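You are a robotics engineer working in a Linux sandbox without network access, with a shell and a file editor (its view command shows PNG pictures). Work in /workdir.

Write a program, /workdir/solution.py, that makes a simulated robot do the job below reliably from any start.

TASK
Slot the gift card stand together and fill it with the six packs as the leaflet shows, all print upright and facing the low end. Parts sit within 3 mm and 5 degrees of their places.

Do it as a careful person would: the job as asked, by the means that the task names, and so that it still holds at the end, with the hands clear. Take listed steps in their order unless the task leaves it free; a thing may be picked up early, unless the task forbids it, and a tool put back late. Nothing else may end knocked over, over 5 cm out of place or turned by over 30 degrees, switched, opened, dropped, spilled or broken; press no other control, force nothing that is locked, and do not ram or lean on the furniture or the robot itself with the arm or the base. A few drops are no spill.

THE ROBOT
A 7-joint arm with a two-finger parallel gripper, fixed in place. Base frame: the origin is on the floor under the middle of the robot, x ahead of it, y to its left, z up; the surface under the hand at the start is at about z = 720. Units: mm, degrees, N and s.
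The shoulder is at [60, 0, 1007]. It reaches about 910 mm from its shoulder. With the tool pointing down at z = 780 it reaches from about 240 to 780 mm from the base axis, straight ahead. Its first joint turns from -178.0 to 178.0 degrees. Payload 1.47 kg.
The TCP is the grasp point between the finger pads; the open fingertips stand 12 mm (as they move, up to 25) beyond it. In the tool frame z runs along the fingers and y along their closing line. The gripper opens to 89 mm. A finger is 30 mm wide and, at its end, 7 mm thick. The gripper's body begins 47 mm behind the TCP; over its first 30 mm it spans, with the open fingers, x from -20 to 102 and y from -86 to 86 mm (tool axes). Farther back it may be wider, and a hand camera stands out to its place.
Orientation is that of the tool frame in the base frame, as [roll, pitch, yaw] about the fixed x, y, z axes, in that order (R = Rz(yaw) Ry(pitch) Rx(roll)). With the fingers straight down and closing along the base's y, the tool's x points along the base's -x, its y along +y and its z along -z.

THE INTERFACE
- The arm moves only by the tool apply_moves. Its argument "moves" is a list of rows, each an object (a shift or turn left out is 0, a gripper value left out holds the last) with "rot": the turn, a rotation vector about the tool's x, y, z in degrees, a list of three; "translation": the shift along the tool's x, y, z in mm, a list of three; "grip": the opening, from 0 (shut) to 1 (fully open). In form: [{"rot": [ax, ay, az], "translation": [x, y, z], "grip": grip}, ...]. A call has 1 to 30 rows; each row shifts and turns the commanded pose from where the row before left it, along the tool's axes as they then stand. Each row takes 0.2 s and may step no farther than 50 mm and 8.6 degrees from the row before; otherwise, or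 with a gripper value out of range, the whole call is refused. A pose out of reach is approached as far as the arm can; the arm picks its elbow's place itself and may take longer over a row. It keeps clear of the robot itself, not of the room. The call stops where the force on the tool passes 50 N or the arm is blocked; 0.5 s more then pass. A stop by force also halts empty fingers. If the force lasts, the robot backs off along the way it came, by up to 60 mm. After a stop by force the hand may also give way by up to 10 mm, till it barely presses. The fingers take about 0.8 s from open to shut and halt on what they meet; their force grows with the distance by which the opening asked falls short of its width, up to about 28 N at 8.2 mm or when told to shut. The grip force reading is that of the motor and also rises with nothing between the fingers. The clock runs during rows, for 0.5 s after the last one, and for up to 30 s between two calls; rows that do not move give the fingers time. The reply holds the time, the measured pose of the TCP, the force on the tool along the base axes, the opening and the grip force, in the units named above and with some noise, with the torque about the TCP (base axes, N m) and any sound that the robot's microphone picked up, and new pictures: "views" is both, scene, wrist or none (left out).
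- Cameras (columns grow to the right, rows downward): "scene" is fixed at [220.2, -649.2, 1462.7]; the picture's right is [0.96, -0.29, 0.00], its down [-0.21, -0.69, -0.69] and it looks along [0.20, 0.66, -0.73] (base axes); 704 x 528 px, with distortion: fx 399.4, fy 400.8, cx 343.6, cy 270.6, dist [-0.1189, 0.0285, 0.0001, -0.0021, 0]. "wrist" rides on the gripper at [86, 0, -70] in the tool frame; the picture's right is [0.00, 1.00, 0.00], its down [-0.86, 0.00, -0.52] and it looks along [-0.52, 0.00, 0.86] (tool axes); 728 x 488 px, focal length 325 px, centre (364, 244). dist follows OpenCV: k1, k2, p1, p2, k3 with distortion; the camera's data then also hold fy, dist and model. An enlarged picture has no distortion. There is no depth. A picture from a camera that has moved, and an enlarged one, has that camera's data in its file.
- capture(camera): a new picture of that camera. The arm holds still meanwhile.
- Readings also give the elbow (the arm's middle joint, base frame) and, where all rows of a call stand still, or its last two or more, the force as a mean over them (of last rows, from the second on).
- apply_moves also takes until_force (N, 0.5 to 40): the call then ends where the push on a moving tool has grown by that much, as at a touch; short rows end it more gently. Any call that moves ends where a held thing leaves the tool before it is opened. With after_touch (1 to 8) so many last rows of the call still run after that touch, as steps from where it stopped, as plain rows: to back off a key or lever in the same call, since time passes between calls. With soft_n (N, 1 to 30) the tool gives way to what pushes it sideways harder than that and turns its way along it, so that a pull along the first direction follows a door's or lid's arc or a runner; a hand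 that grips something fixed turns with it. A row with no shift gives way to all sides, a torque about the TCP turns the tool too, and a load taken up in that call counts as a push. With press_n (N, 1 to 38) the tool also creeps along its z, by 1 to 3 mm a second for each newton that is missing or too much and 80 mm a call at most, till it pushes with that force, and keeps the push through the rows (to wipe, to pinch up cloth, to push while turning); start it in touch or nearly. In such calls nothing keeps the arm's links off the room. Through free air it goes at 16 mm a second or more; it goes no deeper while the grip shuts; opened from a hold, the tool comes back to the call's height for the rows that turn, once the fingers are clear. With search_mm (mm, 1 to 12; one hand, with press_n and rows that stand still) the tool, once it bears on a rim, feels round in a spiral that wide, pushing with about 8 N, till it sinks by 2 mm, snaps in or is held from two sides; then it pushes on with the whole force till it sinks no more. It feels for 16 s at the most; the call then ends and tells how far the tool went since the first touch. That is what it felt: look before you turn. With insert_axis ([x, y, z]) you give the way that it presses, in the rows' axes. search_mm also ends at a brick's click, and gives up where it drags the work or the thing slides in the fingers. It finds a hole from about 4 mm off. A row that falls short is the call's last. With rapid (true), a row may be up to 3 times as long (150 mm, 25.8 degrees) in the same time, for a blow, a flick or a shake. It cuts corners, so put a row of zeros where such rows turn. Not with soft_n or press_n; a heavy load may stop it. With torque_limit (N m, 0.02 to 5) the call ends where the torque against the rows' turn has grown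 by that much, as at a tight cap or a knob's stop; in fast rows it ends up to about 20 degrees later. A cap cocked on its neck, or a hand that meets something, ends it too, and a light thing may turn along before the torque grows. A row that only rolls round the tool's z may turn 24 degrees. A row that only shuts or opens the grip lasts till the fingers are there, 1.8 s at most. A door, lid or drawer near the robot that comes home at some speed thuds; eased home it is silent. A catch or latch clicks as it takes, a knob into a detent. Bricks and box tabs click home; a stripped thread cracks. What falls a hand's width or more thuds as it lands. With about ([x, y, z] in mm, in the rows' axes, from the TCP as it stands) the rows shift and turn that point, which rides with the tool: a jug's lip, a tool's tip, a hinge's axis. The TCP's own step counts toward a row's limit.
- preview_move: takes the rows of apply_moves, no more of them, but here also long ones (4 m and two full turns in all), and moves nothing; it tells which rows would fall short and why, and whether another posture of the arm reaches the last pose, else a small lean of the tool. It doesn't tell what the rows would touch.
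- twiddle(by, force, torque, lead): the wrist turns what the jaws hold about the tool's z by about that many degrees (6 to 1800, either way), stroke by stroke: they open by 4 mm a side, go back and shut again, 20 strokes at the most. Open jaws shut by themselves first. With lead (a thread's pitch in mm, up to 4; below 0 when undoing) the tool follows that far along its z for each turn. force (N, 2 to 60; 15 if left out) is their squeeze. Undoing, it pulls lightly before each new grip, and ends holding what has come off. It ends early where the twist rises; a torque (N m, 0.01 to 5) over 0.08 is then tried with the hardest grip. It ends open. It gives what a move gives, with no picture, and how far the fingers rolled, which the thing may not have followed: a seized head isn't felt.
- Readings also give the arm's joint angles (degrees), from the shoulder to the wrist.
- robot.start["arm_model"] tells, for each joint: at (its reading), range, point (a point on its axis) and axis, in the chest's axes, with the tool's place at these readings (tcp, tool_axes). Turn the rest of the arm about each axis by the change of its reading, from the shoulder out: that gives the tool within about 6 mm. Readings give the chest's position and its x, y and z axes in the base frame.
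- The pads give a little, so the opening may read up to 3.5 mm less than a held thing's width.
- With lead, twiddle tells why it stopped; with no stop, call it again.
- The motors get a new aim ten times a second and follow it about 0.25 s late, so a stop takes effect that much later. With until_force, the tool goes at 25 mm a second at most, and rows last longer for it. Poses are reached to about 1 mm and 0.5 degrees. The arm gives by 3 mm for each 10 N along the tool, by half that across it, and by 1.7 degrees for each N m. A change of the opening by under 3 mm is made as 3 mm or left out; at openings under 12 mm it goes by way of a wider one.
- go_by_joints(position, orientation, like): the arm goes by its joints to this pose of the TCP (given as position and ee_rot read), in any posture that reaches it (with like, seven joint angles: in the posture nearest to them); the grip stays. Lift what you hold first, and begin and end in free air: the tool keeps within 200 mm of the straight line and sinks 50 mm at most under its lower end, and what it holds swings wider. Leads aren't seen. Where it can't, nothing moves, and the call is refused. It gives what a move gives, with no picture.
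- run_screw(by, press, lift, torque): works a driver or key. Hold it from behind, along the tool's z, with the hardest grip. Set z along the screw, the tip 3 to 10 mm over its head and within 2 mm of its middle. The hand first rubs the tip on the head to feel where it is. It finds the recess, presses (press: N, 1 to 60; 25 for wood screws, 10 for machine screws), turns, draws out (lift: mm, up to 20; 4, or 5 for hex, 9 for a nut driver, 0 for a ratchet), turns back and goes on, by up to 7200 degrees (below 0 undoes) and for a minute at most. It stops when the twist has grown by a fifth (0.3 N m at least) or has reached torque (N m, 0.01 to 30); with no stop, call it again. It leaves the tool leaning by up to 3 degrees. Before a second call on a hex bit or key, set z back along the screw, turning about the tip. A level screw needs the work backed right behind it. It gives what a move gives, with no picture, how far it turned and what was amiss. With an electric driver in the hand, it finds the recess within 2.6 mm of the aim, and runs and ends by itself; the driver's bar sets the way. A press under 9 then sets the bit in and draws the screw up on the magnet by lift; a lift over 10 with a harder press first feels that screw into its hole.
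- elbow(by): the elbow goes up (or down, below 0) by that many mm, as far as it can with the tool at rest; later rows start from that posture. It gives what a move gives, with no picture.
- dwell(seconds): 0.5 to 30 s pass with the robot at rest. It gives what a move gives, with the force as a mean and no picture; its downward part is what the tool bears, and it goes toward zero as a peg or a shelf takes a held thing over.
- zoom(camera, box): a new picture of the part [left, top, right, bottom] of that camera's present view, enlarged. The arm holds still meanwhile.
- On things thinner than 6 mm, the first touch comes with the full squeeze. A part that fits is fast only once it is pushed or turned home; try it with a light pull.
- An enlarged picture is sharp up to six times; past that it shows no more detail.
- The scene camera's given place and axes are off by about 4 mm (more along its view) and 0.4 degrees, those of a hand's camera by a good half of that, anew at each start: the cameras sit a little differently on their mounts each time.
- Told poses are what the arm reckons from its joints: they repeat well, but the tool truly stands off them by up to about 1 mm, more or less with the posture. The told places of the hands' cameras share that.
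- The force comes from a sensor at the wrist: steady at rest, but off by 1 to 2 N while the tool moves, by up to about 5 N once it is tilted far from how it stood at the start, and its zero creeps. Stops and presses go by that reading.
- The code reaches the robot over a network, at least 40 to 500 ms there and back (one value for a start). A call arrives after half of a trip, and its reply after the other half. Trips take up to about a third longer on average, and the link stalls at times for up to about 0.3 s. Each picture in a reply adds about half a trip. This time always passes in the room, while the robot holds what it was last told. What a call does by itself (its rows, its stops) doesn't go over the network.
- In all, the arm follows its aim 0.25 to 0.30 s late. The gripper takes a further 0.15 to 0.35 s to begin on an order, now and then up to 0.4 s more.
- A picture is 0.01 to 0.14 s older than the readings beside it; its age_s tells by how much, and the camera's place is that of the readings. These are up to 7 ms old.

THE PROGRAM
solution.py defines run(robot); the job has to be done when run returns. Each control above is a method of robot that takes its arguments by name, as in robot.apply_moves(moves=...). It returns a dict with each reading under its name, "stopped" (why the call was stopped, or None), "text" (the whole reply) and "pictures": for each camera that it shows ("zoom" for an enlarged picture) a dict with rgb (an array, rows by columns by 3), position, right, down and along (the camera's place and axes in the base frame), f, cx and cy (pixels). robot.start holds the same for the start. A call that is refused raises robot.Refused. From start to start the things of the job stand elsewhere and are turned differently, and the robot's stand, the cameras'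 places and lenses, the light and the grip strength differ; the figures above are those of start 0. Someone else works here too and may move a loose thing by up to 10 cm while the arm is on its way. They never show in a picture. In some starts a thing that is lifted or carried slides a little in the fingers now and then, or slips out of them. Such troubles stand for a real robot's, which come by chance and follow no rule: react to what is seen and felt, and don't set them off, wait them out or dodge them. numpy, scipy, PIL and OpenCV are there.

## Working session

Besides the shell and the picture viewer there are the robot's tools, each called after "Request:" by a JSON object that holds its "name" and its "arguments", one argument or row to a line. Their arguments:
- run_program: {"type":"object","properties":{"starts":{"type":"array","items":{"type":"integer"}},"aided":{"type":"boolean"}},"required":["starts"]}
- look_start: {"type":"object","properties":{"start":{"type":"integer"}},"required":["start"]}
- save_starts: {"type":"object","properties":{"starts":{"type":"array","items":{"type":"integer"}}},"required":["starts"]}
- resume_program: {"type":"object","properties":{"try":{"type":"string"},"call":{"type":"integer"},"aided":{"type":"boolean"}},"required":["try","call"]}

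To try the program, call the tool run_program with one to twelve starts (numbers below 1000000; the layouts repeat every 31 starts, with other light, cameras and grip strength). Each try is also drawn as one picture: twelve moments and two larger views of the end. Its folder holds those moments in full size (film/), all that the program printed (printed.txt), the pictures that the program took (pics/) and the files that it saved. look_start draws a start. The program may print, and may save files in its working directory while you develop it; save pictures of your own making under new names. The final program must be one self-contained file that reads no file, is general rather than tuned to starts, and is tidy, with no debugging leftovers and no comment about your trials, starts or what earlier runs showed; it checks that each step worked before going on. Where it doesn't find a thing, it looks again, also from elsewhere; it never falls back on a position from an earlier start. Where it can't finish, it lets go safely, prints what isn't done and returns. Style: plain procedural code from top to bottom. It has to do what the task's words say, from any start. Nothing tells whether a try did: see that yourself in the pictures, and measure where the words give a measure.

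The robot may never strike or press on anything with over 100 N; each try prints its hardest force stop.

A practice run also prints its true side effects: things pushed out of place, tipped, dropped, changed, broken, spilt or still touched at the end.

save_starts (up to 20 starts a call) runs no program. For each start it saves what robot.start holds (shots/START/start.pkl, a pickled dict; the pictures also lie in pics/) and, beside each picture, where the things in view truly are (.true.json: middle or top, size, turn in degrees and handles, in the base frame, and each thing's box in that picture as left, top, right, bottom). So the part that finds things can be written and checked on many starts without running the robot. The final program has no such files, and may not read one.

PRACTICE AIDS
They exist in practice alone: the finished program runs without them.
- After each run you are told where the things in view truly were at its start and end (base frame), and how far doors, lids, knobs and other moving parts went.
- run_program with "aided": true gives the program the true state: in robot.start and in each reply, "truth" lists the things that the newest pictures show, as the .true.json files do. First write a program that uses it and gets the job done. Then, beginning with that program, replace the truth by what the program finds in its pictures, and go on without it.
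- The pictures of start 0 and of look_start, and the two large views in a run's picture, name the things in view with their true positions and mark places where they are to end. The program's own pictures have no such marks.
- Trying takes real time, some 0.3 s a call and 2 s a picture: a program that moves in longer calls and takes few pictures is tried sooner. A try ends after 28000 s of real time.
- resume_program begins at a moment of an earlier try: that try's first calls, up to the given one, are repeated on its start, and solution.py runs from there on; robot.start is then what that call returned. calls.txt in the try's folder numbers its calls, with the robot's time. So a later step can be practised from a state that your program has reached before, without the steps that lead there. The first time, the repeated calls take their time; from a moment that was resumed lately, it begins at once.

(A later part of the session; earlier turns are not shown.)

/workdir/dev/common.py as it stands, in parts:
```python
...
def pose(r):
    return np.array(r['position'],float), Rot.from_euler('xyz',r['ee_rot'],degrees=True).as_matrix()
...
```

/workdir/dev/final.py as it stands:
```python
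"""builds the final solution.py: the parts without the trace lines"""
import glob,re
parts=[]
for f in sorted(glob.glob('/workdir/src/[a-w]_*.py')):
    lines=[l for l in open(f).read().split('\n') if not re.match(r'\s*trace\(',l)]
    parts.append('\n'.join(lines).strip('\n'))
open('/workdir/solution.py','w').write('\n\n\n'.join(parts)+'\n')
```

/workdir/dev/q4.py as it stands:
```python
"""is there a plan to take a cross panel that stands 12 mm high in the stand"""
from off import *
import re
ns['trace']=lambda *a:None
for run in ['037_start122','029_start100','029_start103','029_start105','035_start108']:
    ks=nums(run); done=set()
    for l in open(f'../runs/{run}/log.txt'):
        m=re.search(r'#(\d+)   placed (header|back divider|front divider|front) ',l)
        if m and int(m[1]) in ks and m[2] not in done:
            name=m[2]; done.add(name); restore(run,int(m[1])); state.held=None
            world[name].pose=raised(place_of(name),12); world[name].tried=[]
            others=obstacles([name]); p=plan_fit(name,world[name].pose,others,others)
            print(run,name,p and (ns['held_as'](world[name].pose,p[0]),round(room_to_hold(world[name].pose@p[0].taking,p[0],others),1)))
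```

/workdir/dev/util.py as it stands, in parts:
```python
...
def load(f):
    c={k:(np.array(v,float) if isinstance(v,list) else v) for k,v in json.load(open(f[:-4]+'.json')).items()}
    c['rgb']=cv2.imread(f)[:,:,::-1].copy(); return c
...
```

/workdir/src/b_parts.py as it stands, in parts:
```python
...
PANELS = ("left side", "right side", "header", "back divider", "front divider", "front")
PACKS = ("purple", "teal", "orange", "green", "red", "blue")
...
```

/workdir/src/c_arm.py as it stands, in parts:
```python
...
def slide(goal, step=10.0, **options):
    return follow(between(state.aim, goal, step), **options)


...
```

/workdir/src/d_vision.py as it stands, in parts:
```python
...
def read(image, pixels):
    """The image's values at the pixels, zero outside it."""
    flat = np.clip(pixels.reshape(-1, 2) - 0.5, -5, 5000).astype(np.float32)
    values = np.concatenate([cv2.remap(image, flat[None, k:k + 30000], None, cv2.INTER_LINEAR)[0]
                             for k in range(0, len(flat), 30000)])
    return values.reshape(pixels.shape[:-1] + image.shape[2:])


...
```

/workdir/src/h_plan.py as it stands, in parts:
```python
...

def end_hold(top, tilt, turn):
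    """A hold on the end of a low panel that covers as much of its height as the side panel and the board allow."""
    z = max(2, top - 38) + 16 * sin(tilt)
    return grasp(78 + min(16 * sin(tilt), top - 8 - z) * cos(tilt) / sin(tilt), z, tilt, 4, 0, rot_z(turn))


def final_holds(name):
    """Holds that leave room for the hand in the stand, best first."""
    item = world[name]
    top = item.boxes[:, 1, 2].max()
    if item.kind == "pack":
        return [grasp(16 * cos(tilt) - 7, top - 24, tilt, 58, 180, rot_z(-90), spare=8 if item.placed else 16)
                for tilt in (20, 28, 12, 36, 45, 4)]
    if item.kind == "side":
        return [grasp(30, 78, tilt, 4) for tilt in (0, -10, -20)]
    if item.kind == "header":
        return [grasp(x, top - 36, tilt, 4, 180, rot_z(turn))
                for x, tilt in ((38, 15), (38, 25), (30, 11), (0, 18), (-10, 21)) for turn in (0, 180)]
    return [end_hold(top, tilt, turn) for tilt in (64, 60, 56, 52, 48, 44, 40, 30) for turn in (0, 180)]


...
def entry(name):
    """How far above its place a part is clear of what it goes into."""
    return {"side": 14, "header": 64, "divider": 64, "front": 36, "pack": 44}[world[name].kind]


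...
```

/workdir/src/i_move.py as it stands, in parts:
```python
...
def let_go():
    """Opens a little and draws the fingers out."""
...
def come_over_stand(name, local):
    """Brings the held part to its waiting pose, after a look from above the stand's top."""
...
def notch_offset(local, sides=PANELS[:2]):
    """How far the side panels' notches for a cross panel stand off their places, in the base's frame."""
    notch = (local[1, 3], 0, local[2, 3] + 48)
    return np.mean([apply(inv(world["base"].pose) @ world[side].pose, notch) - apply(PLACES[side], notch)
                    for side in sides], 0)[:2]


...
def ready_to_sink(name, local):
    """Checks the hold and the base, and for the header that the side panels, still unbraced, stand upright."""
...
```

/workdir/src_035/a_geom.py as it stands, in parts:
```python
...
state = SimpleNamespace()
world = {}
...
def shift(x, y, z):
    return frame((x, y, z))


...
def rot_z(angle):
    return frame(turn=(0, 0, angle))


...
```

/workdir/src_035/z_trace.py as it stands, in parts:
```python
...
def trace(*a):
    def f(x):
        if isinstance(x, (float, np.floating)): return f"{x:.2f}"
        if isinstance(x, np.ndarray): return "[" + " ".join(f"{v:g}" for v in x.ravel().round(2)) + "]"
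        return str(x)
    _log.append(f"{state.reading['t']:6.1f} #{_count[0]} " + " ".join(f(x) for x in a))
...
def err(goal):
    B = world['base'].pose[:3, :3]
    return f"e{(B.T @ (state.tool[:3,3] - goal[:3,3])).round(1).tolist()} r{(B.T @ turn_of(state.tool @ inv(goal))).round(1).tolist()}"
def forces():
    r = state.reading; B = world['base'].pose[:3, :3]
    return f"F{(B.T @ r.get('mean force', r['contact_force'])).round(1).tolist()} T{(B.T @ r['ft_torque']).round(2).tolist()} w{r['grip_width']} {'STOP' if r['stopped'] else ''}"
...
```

```bash
cd /workdir; python3 - <<'EOF'
def sub(f,a,b,n=1):
    s=open(f).read(); assert s.count(a)==n,(f,a,s.count(a)); open(f,'w').write(s.replace(a,b))
sub('src/h_plan.py','def end_hold(top, tilt, turn):','def end_hold(top, tilt, turn, spare):')
sub('src/h_plan.py','z, tilt, 4, 0, rot_z(turn))\n','z, tilt, 4, 0, rot_z(turn), 0, spare)\n')
sub('src/h_plan.py','''    return [end_hold(top, tilt, turn) for tilt in (64, 60, 56, 52, 48, 44, 40, 30) for turn in (0, 180)]''',
'''    return [end_hold(top, tilt, turn, 9 if item.placed else 16)
            for tilt in (64, 60, 56, 52, 48, 44, 40, 30) for turn in (0, 180)]''')
EOF
cat > dev/z_block.py <<'EOF'
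# practice harness: steers cross panels onto the spacer block; in 'leave' mode it also lets go of them there
_sink, _insert, _next = sink, insert, next_part
_seen = set()
def _mode(name): return (PANELS.index(name) + int(abs(world['board'].pose[1, 3]) // 30)) % 2
def _onto_block(name, goal, bias):
    item, axes = state.held, world["base"].pose[:3, :3]
    at = lambda h, y: shift(*axes @ (0, y, h)) @ goal @ inv(item.in_hand)
    for h, y in ((entry(name) + 4, -1.2 * (item.kind == 'divider')), (24, -1.2 * (item.kind == 'divider')), (19, bias)):
        slide(at(h, y), 2.3, until_force=6)
    slide(at(11.5, bias), 1, until_force=3)
    trace('TEST on block', name, err(at(0, 0)), forces())
def sink(name, goal):
    if name in PANELS and name not in _seen:
        _seen.add(name); bias = 2.6 if name == 'front' else -2.6
        trace('TEST BIAS', name)
        return _sink(name, shift(*world['base'].pose[:3, 1] * bias * 0.75) @ goal)
    return _sink(name, goal)
def insert(name, goal):
    if name in PANELS[2:] and name not in _seen and _mode(name):
        _seen.add(name); item = state.held; local = inv(world['base'].pose) @ goal
        if come_over_stand(name, local) and ready_to_sink(name, local):
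            _onto_block(name, world['base'].pose @ shift(*notch_offset(local), 0) @ local, 2.6 if name == 'front' else -2.6)
            let_go(); item.placed = True
            return True
    return _insert(name, goal)
def next_part(stuck):
    name = _next(stuck)
    return None if name in PACKS else name
EOF
cd dev; python3 q4.py; cd ..; bash dev/mk.sh dev/z_block.py | tail -1
```

```text
037_start122 header ('w4 z[-0.26, 0.0, -0.97] cam[1.0, 0.0, -0.3] plumb15', 40.0)
037_start122 back divider ('w4 z[-0.87, 0.0, -0.5] cam[-0.5, 0.0, 0.9] plumb60', np.float64(2.2))
037_start122 front divider ('w4 z[0.69, -0.0, -0.72] cam[0.7, -0.0, 0.7] plumb44', np.float64(1.9))
037_start122 front ('w4 z[-0.74, 0.0, -0.67] cam[-0.7, 0.0, 0.7] plumb48', np.float64(1.4))
029_start100 header ('w4 z[-0.26, 0.0, -0.97] cam[1.0, 0.0, -0.3] plumb15', 40.0)
029_start100 back divider ('w4 z[-0.9, 0.0, -0.44] cam[-0.4, 0.0, 0.9] plumb64', np.float64(1.5))
029_start100 front divider ('w4 z[-0.9, 0.0, -0.44] cam[-0.4, 0.0, 0.9] plumb64', np.float64(1.6))
029_start100 front ('w4 z[-0.83, 0.0, -0.56] cam[-0.6, 0.0, 0.8] plumb56', np.float64(1.4))
029_start103 header ('w4 z[0.26, -0.0, -0.97] cam[-1.0, -0.0, -0.3] plumb15', 40.0)
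029_start103 back divider ('w4 z[-0.9, 0.0, -0.44] cam[-0.4, 0.0, 0.9] plumb64', np.float64(1.6))
029_start103 front divider ('w4 z[-0.64, 0.0, -0.77] cam[-0.8, 0.0, 0.6] plumb40', np.float64(1.3))
029_start103 front ('w4 z[-0.5, 0.0, -0.87] cam[-0.9, 0.0, 0.5] plumb30', np.float64(2.4))
029_start105 header ('w4 z[-0.26, 0.0, -0.97] cam[1.0, 0.0, -0.3] plumb15', 40.0)
029_start105 back divider ('w4 z[-0.9, 0.0, -0.44] cam[-0.4, 0.0, 0.9] plumb64', np.float64(2.1))
029_start105 front divider ('w4 z[-0.9, 0.0, -0.44] cam[-0.4, 0.0, 0.9] plumb64', np.float64(1.5))
029_start105 front ('w4 z[-0.83, 0.0, -0.56] cam[-0.6, 0.0, 0.8] plumb56', np.float64(0.9))
035_start108 header ('w4 z[-0.26, 0.0, -0.97] cam[1.0, 0.0, -0.3] plumb15', 40.0)
035_start108 back divider ('w4 z[-0.9, 0.0, -0.44] cam[-0.4, 0.0, 0.9] plumb64', np.float64(1.4))
035_start108 front divider ('w4 z[-0.87, 0.0, -0.5] cam[-0.5, 0.0, 0.9] plumb60', np.float64(1.4))
035_start108 front ('w4 z[-0.83, 0.0, -0.56] cam[-0.6, 0.0, 0.8] plumb56', np.float64(0.9))
1903 solution.py
```

Request:
{"name": "run_program", "arguments": {
  "starts": [122,100,103,105,108,97],
  "aided": true
}}

```text
start 122: the program ran to its end; ended at 340 s after 165 calls; force stops 0; side effects: none; picture: runs/038_start122/film.png
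truly, at the start (base frame, mm): stepped side panel middle [619.0, 117.0, 789.0], turned -45.0 degrees; stepped side panel middle [651.0, 84.0, 789.0], turned -45.0 degrees; low front panel middle [684.0, 51.0, 747.0], turned -135.0 degrees; divider panel middle [716.0, 19.0, 761.0], turned -135.0 degrees; divider panel middle [749.0, -14.0, 761.0], turned -135.0 degrees; tall header panel middle [781.0, -46.0, 805.0], turned -135.0 degrees; gift card pack middle [430.0, 379.0, 771.0], turned 11.0 degrees; gift card pack middle [577.0, 490.0, 762.0], turned 96.0 degrees; gift card pack middle [253.0, 397.0, 771.0], turned 133.0 degrees; gift card pack middle [420.0, 510.0, 771.0], turned 115.0 degrees; gift card pack middle [393.0, 331.0, 771.0], turned -33.0 degrees; gift card pack middle [490.0, 435.0, 771.0], turned 120.0 degrees; stepped stand base middle [555.0, 237.0, 771.0], turned -45.0 degrees; card stand kit board middle [555.0, 237.0, 732.0], turned -45.0 degrees
truly, at the end (base frame, mm): stepped side panel middle [502.0, 289.0, 797.0], turned -45.0 degrees; stepped side panel middle [607.0, 184.0, 797.0], turned -45.0 degrees; low front panel middle [684.0, 51.0, 747.0], turned -135.0 degrees; divider panel middle [716.0, 19.0, 761.0], turned -135.0 degrees; divider panel middle [749.0, -14.0, 761.0], turned -135.0 degrees; tall header panel middle [676.0, 357.0, 729.0], turned -40.0 degrees; gift card pack middle [430.0, 379.0, 771.0], turned 11.0 degrees; gift card pack middle [577.0, 490.0, 762.0], turned 96.0 degrees; gift card pack middle [252.0, 397.0, 771.0], turned 133.0 degrees; gift card pack middle [420.0, 510.0, 771.0], turned 115.0 degrees; gift card pack middle [393.0, 331.0, 771.0], turned -33.0 degrees; gift card pack middle [490.0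, 435.0, 771.0], turned 120.0 degrees; stepped stand base middle [555.0, 237.0, 771.0], turned -45.0 degrees; card stand kit board middle [555.0, 237.0, 732.0], turned -45.0 degrees
Not in place: header, back divider, front divider, front, purple, teal, orange, green, red, blue
real 371 {'apply_moves': 175, 'go_by_joints': 56, 'zoom': 43}

start 100: the program ran to its end; ended at 496 s after 288 calls; force stops 0; side effects: none; picture: runs/038_start100/film.png
truly, at the start (base frame, mm): stepped side panel middle [470.0, -205.0, 789.0], turned -90.0 degrees; stepped side panel middle [470.0, -251.0, 789.0], turned -90.0 degrees; low front panel middle [470.0, -297.0, 747.0], turned -180.0 degrees; divider panel middle [470.0, -343.0, 761.0], turned -180.0 degrees; divider panel middle [470.0, -389.0, 761.0], turned -180.0 degrees; tall header panel middle [470.0, -435.0, 805.0], turned -180.0 degrees; gift card pack middle [530.0, 212.0, 771.0], turned 116.0 degrees; gift card pack middle [622.0, 83.0, 771.0], turned 98.0 degrees; gift card pack middle [418.0, 250.0, 771.0], turned -177.0 degrees; gift card pack middle [639.0, -15.0, 771.0], turned 11.0 degrees; gift card pack middle [456.0, 71.0, 771.0], turned 41.0 degrees; gift card pack middle [720.0, 211.0, 729.0], turned 59.0 degrees; stepped stand base middle [510.0, -75.0, 771.0], turned -90.0 degrees; card stand kit board middle [510.0, -75.0, 732.0], turned -90.0 degrees
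truly, at the end (base frame, mm): stepped side panel middle [511.0, 0.0, 797.0], turned -90.0 degrees; stepped side panel middle [511.0, -148.0, 797.0], turned -90.0 degrees; low front panel middle [472.0, -75.0, 763.0], turned -90.0 degrees; divider panel middle [497.0, -74.0, 777.0], turned -90.0 degrees; divider panel middle [523.0, -74.0, 805.0], turned -90.0 degrees; tall header panel middle [551.0, -74.0, 877.0], turned -90.0 degrees; gift card pack middle [530.0, 212.0, 771.0], turned 116.0 degrees; gift card pack middle [622.0, 83.0, 771.0], turned 98.0 degrees; gift card pack middle [418.0, 250.0, 771.0], turned -177.0 degrees; gift card pack middle [639.0, -15.0, 771.0], turned 11.0 degrees; gift card pack middle [456.0, 71.0, 771.0], turned 41.0 degrees; gift card pack middle [720.0, 211.0, 729.0], turned 59.0 degrees; stepped stand base middle [510.0, -75.0, 771.0], turned -90.0 degrees; card stand kit board middle [510.0, -75.0, 732.0], turned -90.0 degrees
Not in place: purple, teal, orange, green, red, blue
real 563 {'apply_moves': 324, 'go_by_joints': 70, 'zoom': 70}

start 103: the program ran to its end; ended at 425 s after 229 calls; force stops 0; side effects: none; picture: runs/038_start103/film.png
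truly, at the start (base frame, mm): stepped side panel middle [654.0, 152.0, 789.0], turned -45.0 degrees; stepped side panel middle [687.0, 119.0, 789.0], turned -45.0 degrees; low front panel middle [719.0, 87.0, 747.0], turned -135.0 degrees; divider panel middle [752.0, 54.0, 761.0], turned -135.0 degrees; divider panel middle [784.0, 22.0, 761.0], turned -135.0 degrees; tall header panel middle [817.0, -11.0, 805.0], turned -135.0 degrees; gift card pack middle [492.0, 391.0, 771.0], turned -128.0 degrees; gift card pack middle [615.0, 414.0, 771.0], turned -47.0 degrees; gift card pack middle [337.0, 349.0, 771.0], turned -122.0 degrees; gift card pack middle [420.0, 612.0, 771.0], turned -134.0 degrees; gift card pack middle [399.0, 336.0, 771.0], turned -143.0 degrees; gift card pack middle [542.0, 532.0, 771.0], turned 91.0 degrees
truly, at the end (base frame, mm): stepped side panel middle [538.0, 324.0, 797.0], turned -45.0 degrees; stepped side panel middle [642.0, 219.0, 797.0], turned -45.0 degrees; low front panel middle [719.0, 87.0, 747.0], turned -135.0 degrees; divider panel middle [752.0, 54.0, 761.0], turned -135.0 degrees; divider panel middle [784.0, 22.0, 761.0], turned -135.0 degrees; tall header panel middle [671.0, 381.0, 746.0], turned -51.0 degrees; gift card pack middle [491.0, 391.0, 771.0], turned -128.0 degrees; gift card pack middle [337.0, 349.0, 771.0], turned -122.0 degrees; gift card pack middle [420.0, 612.0, 771.0], turned -134.0 degrees; gift card pack middle [399.0, 336.0, 771.0], turned -143.0 degrees; gift card pack middle [542.0, 532.0, 771.0], turned 91.0 degrees; stepped stand base middle [590.0, 272.0, 771.0], turned -45.0 degrees; card stand kit board middle [590.0, 272.0, 732.0], turned -45.0 degrees
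Not in place: header, back divider, front divider, front, purple, teal, orange, green, red, blue
real 505 {'apply_moves': 270, 'go_by_joints': 65, 'zoom': 56}

start 105: the program ran to its end; ended at 481 s after 291 calls; force stops 0; side effects: none; picture: runs/038_start105/film.png
truly, at the start (base frame, mm): stepped side panel middle [470.0, -205.0, 789.0], turned -90.0 degrees; stepped side panel middle [470.0, -251.0, 789.0], turned -90.0 degrees; low front panel middle [470.0, -297.0, 747.0], turned -180.0 degrees; divider panel middle [470.0, -343.0, 761.0], turned -180.0 degrees; divider panel middle [470.0, -389.0, 761.0], turned -180.0 degrees; tall header panel middle [470.0, -435.0, 805.0], turned -180.0 degrees; gift card pack middle [589.0, 54.0, 771.0], turned 6.0 degrees; gift card pack middle [715.0, 118.0, 762.0], turned -13.0 degrees; gift card pack middle [407.0, 263.0, 771.0], turned 98.0 degrees; gift card pack middle [482.0, 288.0, 771.0], turned 9.0 degrees; gift card pack middle [395.0, 59.0, 771.0], turned 73.0 degrees; gift card pack middle [635.0, 199.0, 771.0], turned 135.0 degrees; stepped stand base middle [510.0, -75.0, 771.0], turned -90.0 degrees; card stand kit board middle [510.0, -75.0, 732.0], turned -90.0 degrees
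truly, at the end (base frame, mm): stepped side panel middle [510.0, 0.0, 797.0], turned -90.0 degrees; stepped side panel middle [510.0, -149.0, 797.0], turned -90.0 degrees; low front panel middle [471.0, -75.0, 763.0], turned -90.0 degrees; divider panel middle [497.0, -74.0, 777.0], turned -90.0 degrees; divider panel middle [523.0, -75.0, 805.0], turned -90.0 degrees; tall header panel middle [549.0, -75.0, 877.0], turned -90.0 degrees; gift card pack middle [589.0, 54.0, 771.0], turned 6.0 degrees; gift card pack middle [715.0, 118.0, 762.0], turned -13.0 degrees; gift card pack middle [407.0, 263.0, 771.0], turned 98.0 degrees; gift card pack middle [482.0, 288.0, 771.0], turned 9.0 degrees; gift card pack middle [395.0, 59.0, 771.0], turned 73.0 degrees; gift card pack middle [635.0, 199.0, 771.0], turned 135.0 degrees; stepped stand base middle [510.0, -75.0, 771.0], turned -90.0 degrees; card stand kit board middle [510.0, -75.0, 732.0], turned -90.0 degrees
Not in place: purple, teal, orange, green, red, blue
real 505 {'apply_moves': 289, 'go_by_joints': 74, 'zoom': 49}

start 108: the program ran to its end; ended at 562 s after 280 calls; force stops 0; side effects: none; picture: runs/038_start108/film.png
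truly, at the start (base frame, mm): stepped side panel middle [470.0, -305.0, 789.0], turned -90.0 degrees; stepped side panel middle [470.0, -351.0, 789.0], turned -90.0 degrees; low front panel middle [470.0, -397.0, 747.0], turned -180.0 degrees; divider panel middle [470.0, -443.0, 761.0], turned 180.0 degrees; divider panel middle [470.0, -489.0, 761.0], turned 180.0 degrees; tall header panel middle [470.0, -535.0, 805.0], turned 180.0 degrees; gift card pack middle [636.0, -100.0, 771.0], turned 65.0 degrees; gift card pack middle [658.0, -159.0, 771.0], turned 177.0 degrees; gift card pack middle [459.0, 109.0, 771.0], turned 7.0 degrees; gift card pack middle [708.0, 50.0, 729.0], turned -144.0 degrees; gift card pack middle [419.0, -178.0, 771.0], turned -102.0 degrees; gift card pack middle [535.0, 191.0, 771.0], turned -18.0 degrees; stepped stand base middle [510.0, -175.0, 771.0], turned -90.0 degrees; card stand kit board middle [510.0, -175.0, 732.0], turned -90.0 degrees
truly, at the end (base frame, mm): stepped side panel middle [510.0, -100.0, 797.0], turned -90.0 degrees; stepped side panel middle [510.0, -248.0, 797.0], turned -90.0 degrees; low front panel middle [471.0, -174.0, 763.0], turned -90.0 degrees; divider panel middle [497.0, -175.0, 777.0], turned -90.0 degrees; divider panel middle [523.0, -174.0, 805.0], turned 90.0 degrees; tall header panel middle [549.0, -174.0, 877.0], turned -90.0 degrees; gift card pack middle [636.0, -100.0, 771.0], turned 65.0 degrees; gift card pack middle [658.0, -159.0, 771.0], turned 177.0 degrees; gift card pack middle [459.0, 109.0, 771.0], turned 7.0 degrees; gift card pack middle [708.0, 50.0, 729.0], turned -144.0 degrees; gift card pack middle [419.0, -178.0, 771.0], turned -102.0 degrees; gift card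 pack middle [535.0, 191.0, 771.0], turned -18.0 degrees; stepped stand base middle [510.0, -175.0, 771.0], turned -90.0 degrees; card stand kit board middle [510.0, -175.0, 732.0], turned -90.0 degrees
Not in place: purple, teal, orange, green, red, blue
real 587 {'apply_moves': 334, 'go_by_joints': 75, 'zoom': 86}

start 97: the program ran to its end; ended at 521 s after 308 calls; force stops 0; side effects: none; picture: runs/038_start97/film.png
truly, at the start (base frame, mm): stepped side panel middle [477.0, 258.0, 789.0], turned -45.0 degrees; stepped side panel middle [510.0, 225.0, 789.0], turned -45.0 degrees; low front panel middle [542.0, 193.0, 747.0], turned -135.0 degrees; divider panel middle [575.0, 160.0, 761.0], turned -135.0 degrees; divider panel middle [607.0, 128.0, 761.0], turned -135.0 degrees; tall header panel middle [640.0, 95.0, 805.0], turned -135.0 degrees; gift card pack middle [279.0, 485.0, 771.0], turned 13.0 degrees; gift card pack middle [361.0, 519.0, 771.0], turned -123.0 degrees; gift card pack middle [243.0, 411.0, 771.0], turned 41.0 degrees; gift card pack middle [468.0, 521.0, 771.0], turned 75.0 degrees; gift card pack middle [166.0, 467.0, 771.0], turned 105.0 degrees; gift card pack middle [377.0, 624.0, 771.0], turned 168.0 degrees
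truly, at the end (base frame, mm): stepped side panel middle [362.0, 431.0, 797.0], turned -45.0 degrees; stepped side panel middle [467.0, 326.0, 797.0], turned -45.0 degrees; low front panel middle [387.0, 351.0, 763.0], turned -45.0 degrees; divider panel middle [404.0, 369.0, 777.0], turned -45.0 degrees; divider panel middle [423.0, 387.0, 805.0], turned -45.0 degrees; tall header panel middle [442.0, 405.0, 877.0], turned -45.0 degrees; gift card pack middle [279.0, 485.0, 771.0], turned 13.0 degrees; gift card pack middle [361.0, 519.0, 771.0], turned -123.0 degrees; gift card pack middle [243.0, 412.0, 771.0], turned 41.0 degrees; gift card pack middle [467.0, 521.0, 771.0], turned 75.0 degrees; gift card pack middle [166.0, 467.0, 771.0], turned 105.0 degrees; gift card pack middle [377.0, 624.0, 771.0], turned 168.0 degrees; stepped stand base middle [414.0, 378.0, 771.0], turned -45.0 degrees; card stand kit board middle [414.0, 378.0, 732.0], turned -45.0 degrees
Not in place: purple, teal, orange, green, red, blue
real 622 {'apply_moves': 363, 'go_by_joints': 98, 'zoom': 70}
```

```bash
cd /workdir; for s in 122 103 100 105 108 97; do echo "== $s"; awk '/PART header/{p=1} p' runs/038_start$s/log.txt | grep -E "TEST|PART|  down|past block|above|placed (header|back divider|front divider|front) |heard|found|FAILED|LOST|REGRIP" | grep -v "as much as" | awk '!(/placed header/ && seen++>1)' | cut -c8-135 | head -42; done
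```

```text
== 122
#103 PART header w4 z[-0.26, 0.0, -0.97] cam[1.0, 0.0, -0.3] plumb15
#126 TEST on block header e[1.2, -2.7, 16.8] r[-0.0, 0.0, -0.0] F[0.1, -0.4, 0.5] T[0.04, -0.04, -0.01] w4.1 STOP
#133   placed header 0.33 [1.4, -0.5, 11.8] [-0.3, 1.7, 0.3]
#136   placed header 0.31 [-2.6, 0.4, 7.6] [0.5, -2.2, 0.6]
#164   found header [0.11, 0.22, 0.15, 0.24, 0.23, 0.24, 0.67] [-6.8, 246.0, -7.4] [-6.8, 118.7, -130.3]
#164 PART header None
== 103
#104 PART header w4 z[-0.19, 0.0, -0.98] cam[1.0, 0.0, -0.2] plumb11
#127 TEST on block header e[0.0, -2.6, 16.2] r[-0.2, -0.1, -0.1] F[-0.1, 0.4, 0.8] T[-0.08, -0.06, 0.01] w4.1 STOP
#134   placed header 0.34 [-1.7, -0.2, 10.2] [0.2, 2.4, 0.6]
#137   placed header 0.15 [-0.8, 0.0, 0.8] [0.1, 0.1, 0.1]
#165   found header [0.11, 0.21, 0.13, 0.13, 0.13, 0.19, 0.52] [-16.4, 45.3, 31.7] [-7.3, -134.5, -114.0]
#165   found blue 0.27 False
#165 PART left side w4 z[0.0, 0.0, -1.0] cam[-1.0, 0.0, -0.0] plumb9
#185   down e[-0.1, -0.0, 0.5] r[0.1, -0.0, 0.1] F[0.2, 1.3, 0.3] T[0.01, 0.01, 0.01] w4.1 
#188   above 0.41
#198 PART right side w4 z[0.0, 0.0, -1.0] cam[-1.0, 0.0, -0.0] plumb9
#219   down e[-0.4, 0.2, 0.4] r[-0.1, -0.3, -0.0] F[0.4, 1.3, 2.1] T[-0.01, -0.08, -0.0] w4.1 
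#222   above 0.19
#228 PART header None
== 100
#102 PART header w4 z[-0.26, 0.0, -0.97] cam[1.0, 0.0, -0.3] plumb15
#120 TEST BIAS header
#132   down 0 e[-0.1, 0.5, 1.4] r[-0.0, 0.2, -0.1] F[0.3, 1.3, 0.3] T[0.14, 0.04, -0.07] w4.1 
#135   above 2.13
#141   placed header 0.80 [-0.3, -0.1, 0.2] [-0.1, 0.1, 0.1]
#141 PART back divider w4 z[-0.9, 0.0, -0.44] cam[-0.4, 0.0, 0.9] plumb64
#165 TEST on block back divider e[-0.5, -2.7, 15.8] r[0.1, -0.1, -0.2] F[0.3, 0.7, 0.4] T[-0.05, 0.05, 0.07] w4.1 STOP
#172   placed back divider 0.81 [-0.1, -1.7, 12.5] [-0.5, -2.2, -1.0]
#172   placed header 0.84 [-0.3, 0.1, -0.1] [0.0, 0.0, -0.1]
#175   placed back divider 0.82 [-0.1, -1.9, 12.4] [-1.0, -2.2, -1.0]
#175 PART back divider w4 z[-0.9, 0.0, -0.44] cam[-0.4, 0.0, 0.9] plumb62
#197   down 0 e[0.3, 0.5, 0.5] r[-0.2, 0.0, -0.0] F[0.1, 0.4, 0.8] T[-0.01, 0.08, 0.03] w4.1 
#200   above 0.54
#207   placed back divider 0.82 [-0.2, 0.1, -0.5] [-0.0, -0.1, -0.1]
#207 PART front divider w4 z[-0.9, 0.0, -0.44] cam[-0.4, 0.0, 0.9] plumb64
#228 TEST BIAS front divider
#232   down 0 e[-0.1, 0.0, 15.7] r[-0.2, 0.0, -0.1] F[0.3, 0.6, 0.9] T[-0.05, 0.03, 0.06] w4.1 STOP
#235   above 15.81
#243   down 0 e[0.5, 0.4, 0.6] r[-0.0, 0.1, 0.2] F[0.6, 0.5, 1.5] T[-0.04, 0.26, 0.03] w4.1 
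#246   above 1.08
#253   placed front divider 0.79 [-0.2, -0.1, -0.6] [0.1, -0.1, -0.2]
#253 PART front w4 z[-0.9, 0.0, -0.44] cam[-0.4, 0.0, 0.9] plumb64
#278 TEST on block front e[0.2, 1.8, 12.5] r[-0.1, 0.1, -0.3] F[-0.3, 0.4, -0.5] T[-0.06, 0.06, 0.12] w4.1 
#285   placed front 0.84 [0.3, 0.4, 1.5] [0.0, 0.2, -0.0]
#287   placed back divider 0.84 [-0.4, 0.4, 0.6] [-0.1, -0.3, -0.2]
#287   placed front divider 0.74 [-0.1, 0.2, 1.4] [-0.1, -0.2, -0.2]
#287   placed front 0.85 [0.3, 0.4, 1.4] [0.0, 0.2, 0.0]
== 105
#105 PART header w4 z[-0.26, 0.0, -0.97] cam[1.0, 0.0, -0.3] plumb15
#123 TEST BIAS header
#135   down 0 e[0.4, 0.8, 13.2] r[0.1, 0.1, 0.0] F[-0.6, -0.1, 1.1] T[0.01, -0.03, -0.02] w4.0 STOP
#137   past block 1.30 e[0.1, 1.3, 1.3] r[0.1, -0.0, 0.0] F[-1.0, -0.3, 2.0] T[0.04, -0.14, -0.03] w4.0 
#140   above 0.93
#146   placed header 0.81 [-0.5, -0.2, 0.2] [0.0, 0.1, 0.1]
#146 PART back divider w4 z[-0.9, 0.0, -0.44] cam[-0.4, 0.0, 0.9] plumb64
#155   LOST back divider F[-1.0, -1.2, -0.0] T[0.12, -0.06, -0.12] w0.0 STOP
#187   found back divider [0.73, 0.73, 0.27, 0.35, 0.3, 0.51] [314.1, -50.1, -0.2] [0.2, -0.1, -90.1]
#187 PART back divider w4 z[-0.9, 0.0, -0.44] cam[-0.4, 0.0, 0.9] plumb64
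#211   down 0 e[0.6, 0.2, 0.4] r[0.2, -0.1, 0.1] F[-0.9, -0.4, 0.8] T[0.01, -0.26, -0.05] w4.0 
#214   above 0.35
#221   placed header 0.81 [0.8, -0.2, 0.3] [0.1, 0.0, -0.1]
#221   placed back divider 0.83 [0.4, -0.2, -0.4] [-0.0, -0.3, -0.3]
#221 PART front divider w4 z[-0.9, 0.0, -0.44] cam[-0.4, 0.0, 0.9] plumb64
#242 TEST BIAS front divider
#246   down 0 e[-0.4, 0.7, 0.1] r[0.2, 0.3, -0.0] F[-1.1, 1.4, 3.7] T[0.02, -0.22, -0.08] w4.0 
#249   above 1.21
#256   placed front divider 0.82 [-0.3, -0.1, 0.0] [-0.0, 0.1, -0.4]
#256 PART front w4 z[-0.9, 0.0, -0.44] cam[-0.4, 0.0, 0.9] plumb64
#281 TEST on block front e[0.2, 2.0, 11.0] r[-0.1, 0.3, 0.0] F[-0.7, -0.8, 0.5] T[0.02, -0.21, -0.11] w4.0 
#288   placed front 0.85 [0.2, 0.4, 0.2] [0.0, -0.1, 0.3]
#290   placed back divider 0.86 [0.0, 0.3, 0.6] [-0.1, -0.1, -0.2]
#290   placed front divider 0.81 [-0.3, 0.3, 0.5] [-0.1, 0.0, -0.2]
#290   placed front 0.83 [0.1, 0.4, 0.2] [0.0, -0.0, 0.3]
== 108
#103 PART header w4 z[-0.26, 0.0, -0.97] cam[1.0, 0.0, -0.3] plumb15
#125 TEST on block header e[0.6, -2.3, 16.3] r[0.2, 0.3, -0.1] F[0.0, 1.2, 0.5] T[0.03, 0.22, -0.03] w3.9 STOP
#131   placed header 0.81 [1.4, 0.3, -1.2] [0.3, -0.2, -0.1]
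#131 PART back divider w4 z[-0.9, 0.0, -0.44] cam[-0.4, 0.0, 0.9] plumb64
#152 TEST BIAS back divider
#156   down 0 e[-0.1, 0.4, 1.4] r[0.2, 0.0, 0.1] F[-1.0, 1.6, 0.9] T[0.03, 0.1, 0.08] w3.9 
#159   above 1.43
#166   placed header 0.84 [2.1, 0.3, -0.5] [0.1, -0.2, 0.1]
#166   placed back divider 0.84 [-1.3, -0.1, -0.4] [-0.1, 0.3, 0.4]
#166 PART front divider w4 z[-0.87, 0.0, -0.5] cam[-0.5, 0.0, 0.9] plumb60
#190 TEST on block front divider e[0.1, -2.8, 15.0] r[-0.1, 0.2, -0.1] F[0.9, 0.3, 0.3] T[-0.01, 0.08, 0.06] w3.9 STOP
#198   placed front divider 0.72 [0.5, 0.5, 14.3] [0.4, -0.1, -0.2]
#201   placed front divider 0.76 [0.7, -0.8, 13.2] [-1.3, -0.1, -0.1]
#201 PART front divider w4 z[0.87, -0.0, -0.5] cam[0.5, -0.0, 0.9] plumb60
#223   down 0 e[-0.1, 0.5, 1.0] r[0.1, -0.1, 0.2] F[0.9, 0.1, 0.5] T[0.01, 0.01, 0.01] w3.9 
#226   above 1.41
#233   placed front divider 0.87 [-1.0, -0.1, -0.3] [0.0, -0.1, -0.1]
#233 PART front w4 z[-0.9, 0.0, -0.44] cam[-0.4, 0.0, 0.9] plumb64
#253 TEST BIAS front
#256   down 0 e[1.5, -0.9, 5.2] r[-0.1, 0.4, -0.2] F[1.0, 0.6, 0.0] T[-0.02, 0.03, 0.11] w3.9 STOP
#259   above 21.53
#266   down 0 e[-0.5, 0.3, 0.8] r[0.0, 0.2, 0.1] F[1.3, 0.1, 2.5] T[-0.07, 0.08, 0.13] w3.9 
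#269   above 1.65
#277   placed front 0.85 [-0.4, 0.1, 0.4] [0.0, -0.2, -0.0]
#279   placed back divider 0.84 [-0.1, -0.3, -0.1] [0.1, 0.4, -0.1]
#279   placed front divider 0.84 [0.4, 0.2, 0.0] [-0.1, -0.0, 0.0]
#279   placed front 0.86 [-0.5, 0.2, 0.0] [0.0, -0.1, -0.0]
== 97
#103 PART header w4 z[-0.26, 0.0, -0.97] cam[1.0, 0.0, -0.3] plumb15
#121 TEST BIAS header
#133   down 0 e[0.1, 0.9, 1.8] r[0.1, 0.0, -0.0] F[1.3, 1.4, 1.8] T[-0.01, 0.18, 0.0] w4.0 
#136   above 1.20
#143   placed header 0.84 [-0.5, -0.3, 0.1] [0.0, 0.0, 0.1]
#143 PART back divider w4 z[-0.9, 0.0, -0.44] cam[-0.4, 0.0, 0.9] plumb64
#167 TEST on block back divider e[-0.4, -2.3, 15.3] r[-0.2, 0.2, 0.0] F[1.4, 1.0, 1.2] T[-0.07, 0.01, 0.14] w4.0 STOP
#174   placed header 0.84 [-1.1, -0.0, 0.2] [0.1, 0.1, -0.1]
#174   placed back divider 0.70 [-0.9, -0.2, 13.7] [0.1, -0.1, -0.1]
#177   placed back divider 0.67 [-1.3, -0.6, 15.1] [0.1, 0.1, 0.4]
#177 PART header w4 z[-0.26, 0.0, -0.97] cam[1.0, 0.0, -0.3] plumb15
#194 PART back divider w4 z[-0.9, 0.0, -0.44] cam[-0.4, 0.0, 0.9] plumb64
#216   down 0 e[-0.2, 0.1, 1.3] r[0.0, -0.1, -0.2] F[1.7, 1.0, -0.2] T[-0.08, 0.09, 0.14] w4.0 
#219   above 1.26
#226   placed back divider 0.81 [1.2, -0.4, -0.0] [0.0, -0.1, -0.2]
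#226 PART front divider w4 z[-0.9, 0.0, -0.44] cam[-0.4, 0.0, 0.9] plumb64
#247 TEST BIAS front divider
#251   down 0 e[0.4, 0.3, 15.8] r[0.0, 0.1, 0.1] F[1.8, 0.4, 1.2] T[-0.04, 0.06, 0.08] w4.0 STOP
#254   above 16.28
#262   down 0 e[0.6, -0.2, 0.9] r[0.1, 0.0, 0.1] F[1.4, 0.7, 0.0] T[-0.05, 0.05, 0.1] w4.0 
#265   above 0.99
#272   placed front divider 0.75 [0.5, -0.3, -0.6] [0.1, -0.2, -0.3]
#272 PART front w4 z[-0.83, 0.0, -0.56] cam[-0.6, 0.0, 0.8] plumb56
#298 TEST on block front e[0.4, 2.3, 11.0] r[-0.0, -0.1, -0.1] F[1.9, 0.2, 0.5] T[-0.06, 0.09, 0.1] w4.0 
#305   placed front 0.87 [0.6, 0.5, 1.1] [0.1, 0.1, 0.2]
#307   placed back divider 0.87 [0.8, 0.2, 0.5] [-0.1, -0.2, -0.2]
#307   placed front divider 0.82 [0.6, 0.2, 0.5] [-0.2, -0.0, 0.0]
#307   placed front 0.86 [0.4, 0.5, 1.0] [0.1, 0.1, 0.2]
```

```bash
cd /workdir; grep -A12 "#146 PART back" runs/038_start105/log.txt | cut -c1-160 | uniq; python3 - <<'EOF'
import pickle
arm,calls=pickle.load(open('runs/038_start105/calls.pkl','rb'))
for c in calls:
    if 152<=c['n']<=156: print(c['n'],len(c['args'].get('moves',[])),c['text'].replace('\n',' | ')[:230], '...', [l for l in c['text'].split('\n') if 'stopped' in l])
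EOF
grep -B3 -A1 "held thing left" runs/028_start72/log.txt runs/028_start82/log.txt | cut -c1-170; grep -A14 "held thing left" runs/028_start82/log.txt | grep found | cut -c1-170;  grep -A40 "held thing left" runs/028_start72/log.txt | grep found | cut -c1-170
```

```text
 242.8 #146 PART back divider w4 z[-0.9, 0.0, -0.44] cam[-0.4, 0.0, 0.9] plumb64
 253.3 #151   standoff 0.86 [0.1, -0.1, 0.0] [-0.2, 0.0, 0.1]
 260.2 #154   gripped 4.00 25.50
       #155 apply_moves: stopped in row 9: the held thing left the tool; the commanded pose is now the measured one
 263.0 #155   NO ROUTE True
152 3 t: 254.9 | position: [327.9, -389.4, 799.0] | ee_rot: [179.9, -64.0, 0.3] | contact_force: [-1.6, 1.2, -0.5] | ft_torque: [-0.08, -0.18, -0.15] | grip_width: 19.9 | gripper_force: 0.1 | joint angles: [-76.5, 23.1, -1.5, 134.4, 90. ... []
153 15 t: 258.6 | position: [363.1, -388.7, 782.2] | ee_rot: [179.9, -64.0, 0.4] | contact_force: [-1.1, 0.9, -0.6] | ft_torque: [-0.05, -0.17, -0.12] | grip_width: 19.9 | gripper_force: 0.0 | joint angles: [-73.5, 27.0, 0.8, 131.8, 95.6 ... []
154 2 t: 260.2 | position: [363.1, -388.7, 782.2] | ee_rot: [179.9, -64.0, 0.3] | contact_force: [-1.1, 0.6, -0.4] | mean force: [-1.17, 0.9, -0.33] | ft_torque: [-0.04, -0.14, -0.09] | grip_width: 4.0 | gripper_force: 25.5 | joint angl ... []
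155 9 t: 263.0 | position: [362.8, -389.1, 817.5] | ee_rot: [179.9, -64.0, 0.4] | contact_force: [-1.2, 1.0, 0.0] | ft_torque: [-0.06, -0.12, -0.12] | grip_width: 0.0 | gripper_force: 23.1 | joint angles: [-73.0, 20.9, 0.4, 133.7, 93.3, ... ['stopped in row 9: the held thing left the tool; the commanded pose is now the measured one']
156 2 t: 264.5 | position: [362.7, -389.1, 817.4] | ee_rot: [179.9, -64.0, 0.4] | contact_force: [-1.2, 1.0, -0.1] | mean force: [-1.17, 0.91, 0.06] | ft_torque: [-0.06, -0.12, -0.12] | grip_width: 14.1 | gripper_force: 0.0 | joint angl ... []
runs/028_start72/log.txt- 510.8 #295   droop [60, 57] [0 1.1 0.4] [1.68 -0.5] 0.00
runs/028_start72/log.txt- 510.8 #295   drooped [1.68 -0.5]
runs/028_start72/log.txt- 510.8 #295   base 0.69 [1.0, 0.8, 0.0] [-0.0, -0.0, 0.0]
runs/028_start72/log.txt:       #301 apply_moves: heard: thud | stopped in row 13: the held thing left the tool; the commanded pose is now the measured one
runs/028_start72/log.txt- 528.1 #301   NO ROUTE True
--
runs/028_start82/log.txt- 756.5 #400 PART front w4 z[-0.88, 0.0, -0.47] cam[-0.5, 0.0, 0.9] plumb62
runs/028_start82/log.txt- 766.4 #406   standoff 0.86 [0.3, -1.6, -0.1] [-0.6, -0.0, -0.1]
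runs/028_start82/log.txt- 774.3 #409   gripped 4.00 25.60
runs/028_start82/log.txt:       #412 go_by_joints: heard: thud | stopped: the held thing left the tool; the commanded pose is now the measured one
runs/028_start82/log.txt- 782.5 #412   NO ROUTE True
 573.6 #332   found front divider [0.6, 0.45, 0.27, 0.41, 0.21, 0.27, 0.44] [287.0, -39.2, 0.2] [-0.2, -0.2, -88.6]
```

```bash
cd /workdir; python3 dev/final.py; python3 dev/lint.py; python3 -m py_compile solution.py; awk 'length>120{print FNR": "$0}' solution.py; grep -c trace solution.py; cp solution.py dev/solution_039.py; diff dev/solution_036.py solution.py
```

```text
unused top ['run']
attrs never read set()
0
99a100
> SPACER = 12
162c163
<     boxes += [box(9, (y - 9, y + 9), (z, z + 12)) for y, z in ((-26, 0), (0, 28), (26, 56))]
---
>     boxes += [box(9, (y - 9, y + 9), (z, z + SPACER)) for y, z in ((-26, 0), (0, 28), (26, 56))]
1101c1102
<         clarity = locate(item, views, (2, 1, 0, 12, 0, 0) if item.kind == "side" else (4, 0, 6, 0, 3, 0))
---
>         clarity = locate(item, views, (2, 1, 0, 12, 0, 0) if item.kind == "side" else (4, 0, 14, 0, 3, 0))
1251c1252
< def end_hold(top, tilt, turn):
---
> def end_hold(top, tilt, turn, spare):
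1254c1255
<     return grasp(78 + min(16 * sin(tilt), top - 8 - z) * cos(tilt) / sin(tilt), z, tilt, 4, 0, rot_z(turn))
---
>     return grasp(78 + min(16 * sin(tilt), top - 8 - z) * cos(tilt) / sin(tilt), z, tilt, 4, 0, rot_z(turn), 0, spare)
1269c1270,1271
<     return [end_hold(top, tilt, turn) for tilt in (64, 60, 56, 52, 48, 44, 40, 30) for turn in (0, 180)]
---
>     return [end_hold(top, tilt, turn, 9 if item.placed else 16)
>             for tilt in (64, 60, 56, 52, 48, 44, 40, 30) for turn in (0, 180)]
1607c1609
<     """Lowers a cross panel or a pack from above its place, and feels for the way in where it lands on a rim."""
---
>     """Lowers a cross panel or a pack from above its place, and feels its way past rims and spacer blocks."""
1628a1631,1634
>         for y in {"pack": [], "front": [-1.3, -2.6]}.get(item.kind, [1.3, 2.6]):
>             if abs(height() - SPACER) < 3.5 and not slipped():
>                 slide(tool_at(SPACER + 4, x, y), 2, until_force=6)
>                 slide(tool_at(0.3, x, y), 1.5, until_force=6)
1650c1656
<         if above < {"side": 5.5, "front": 9, "pack": 12}.get(item.kind, 22):
---
>         if above < (5.5 if item.kind == "side" else 8.5):
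```

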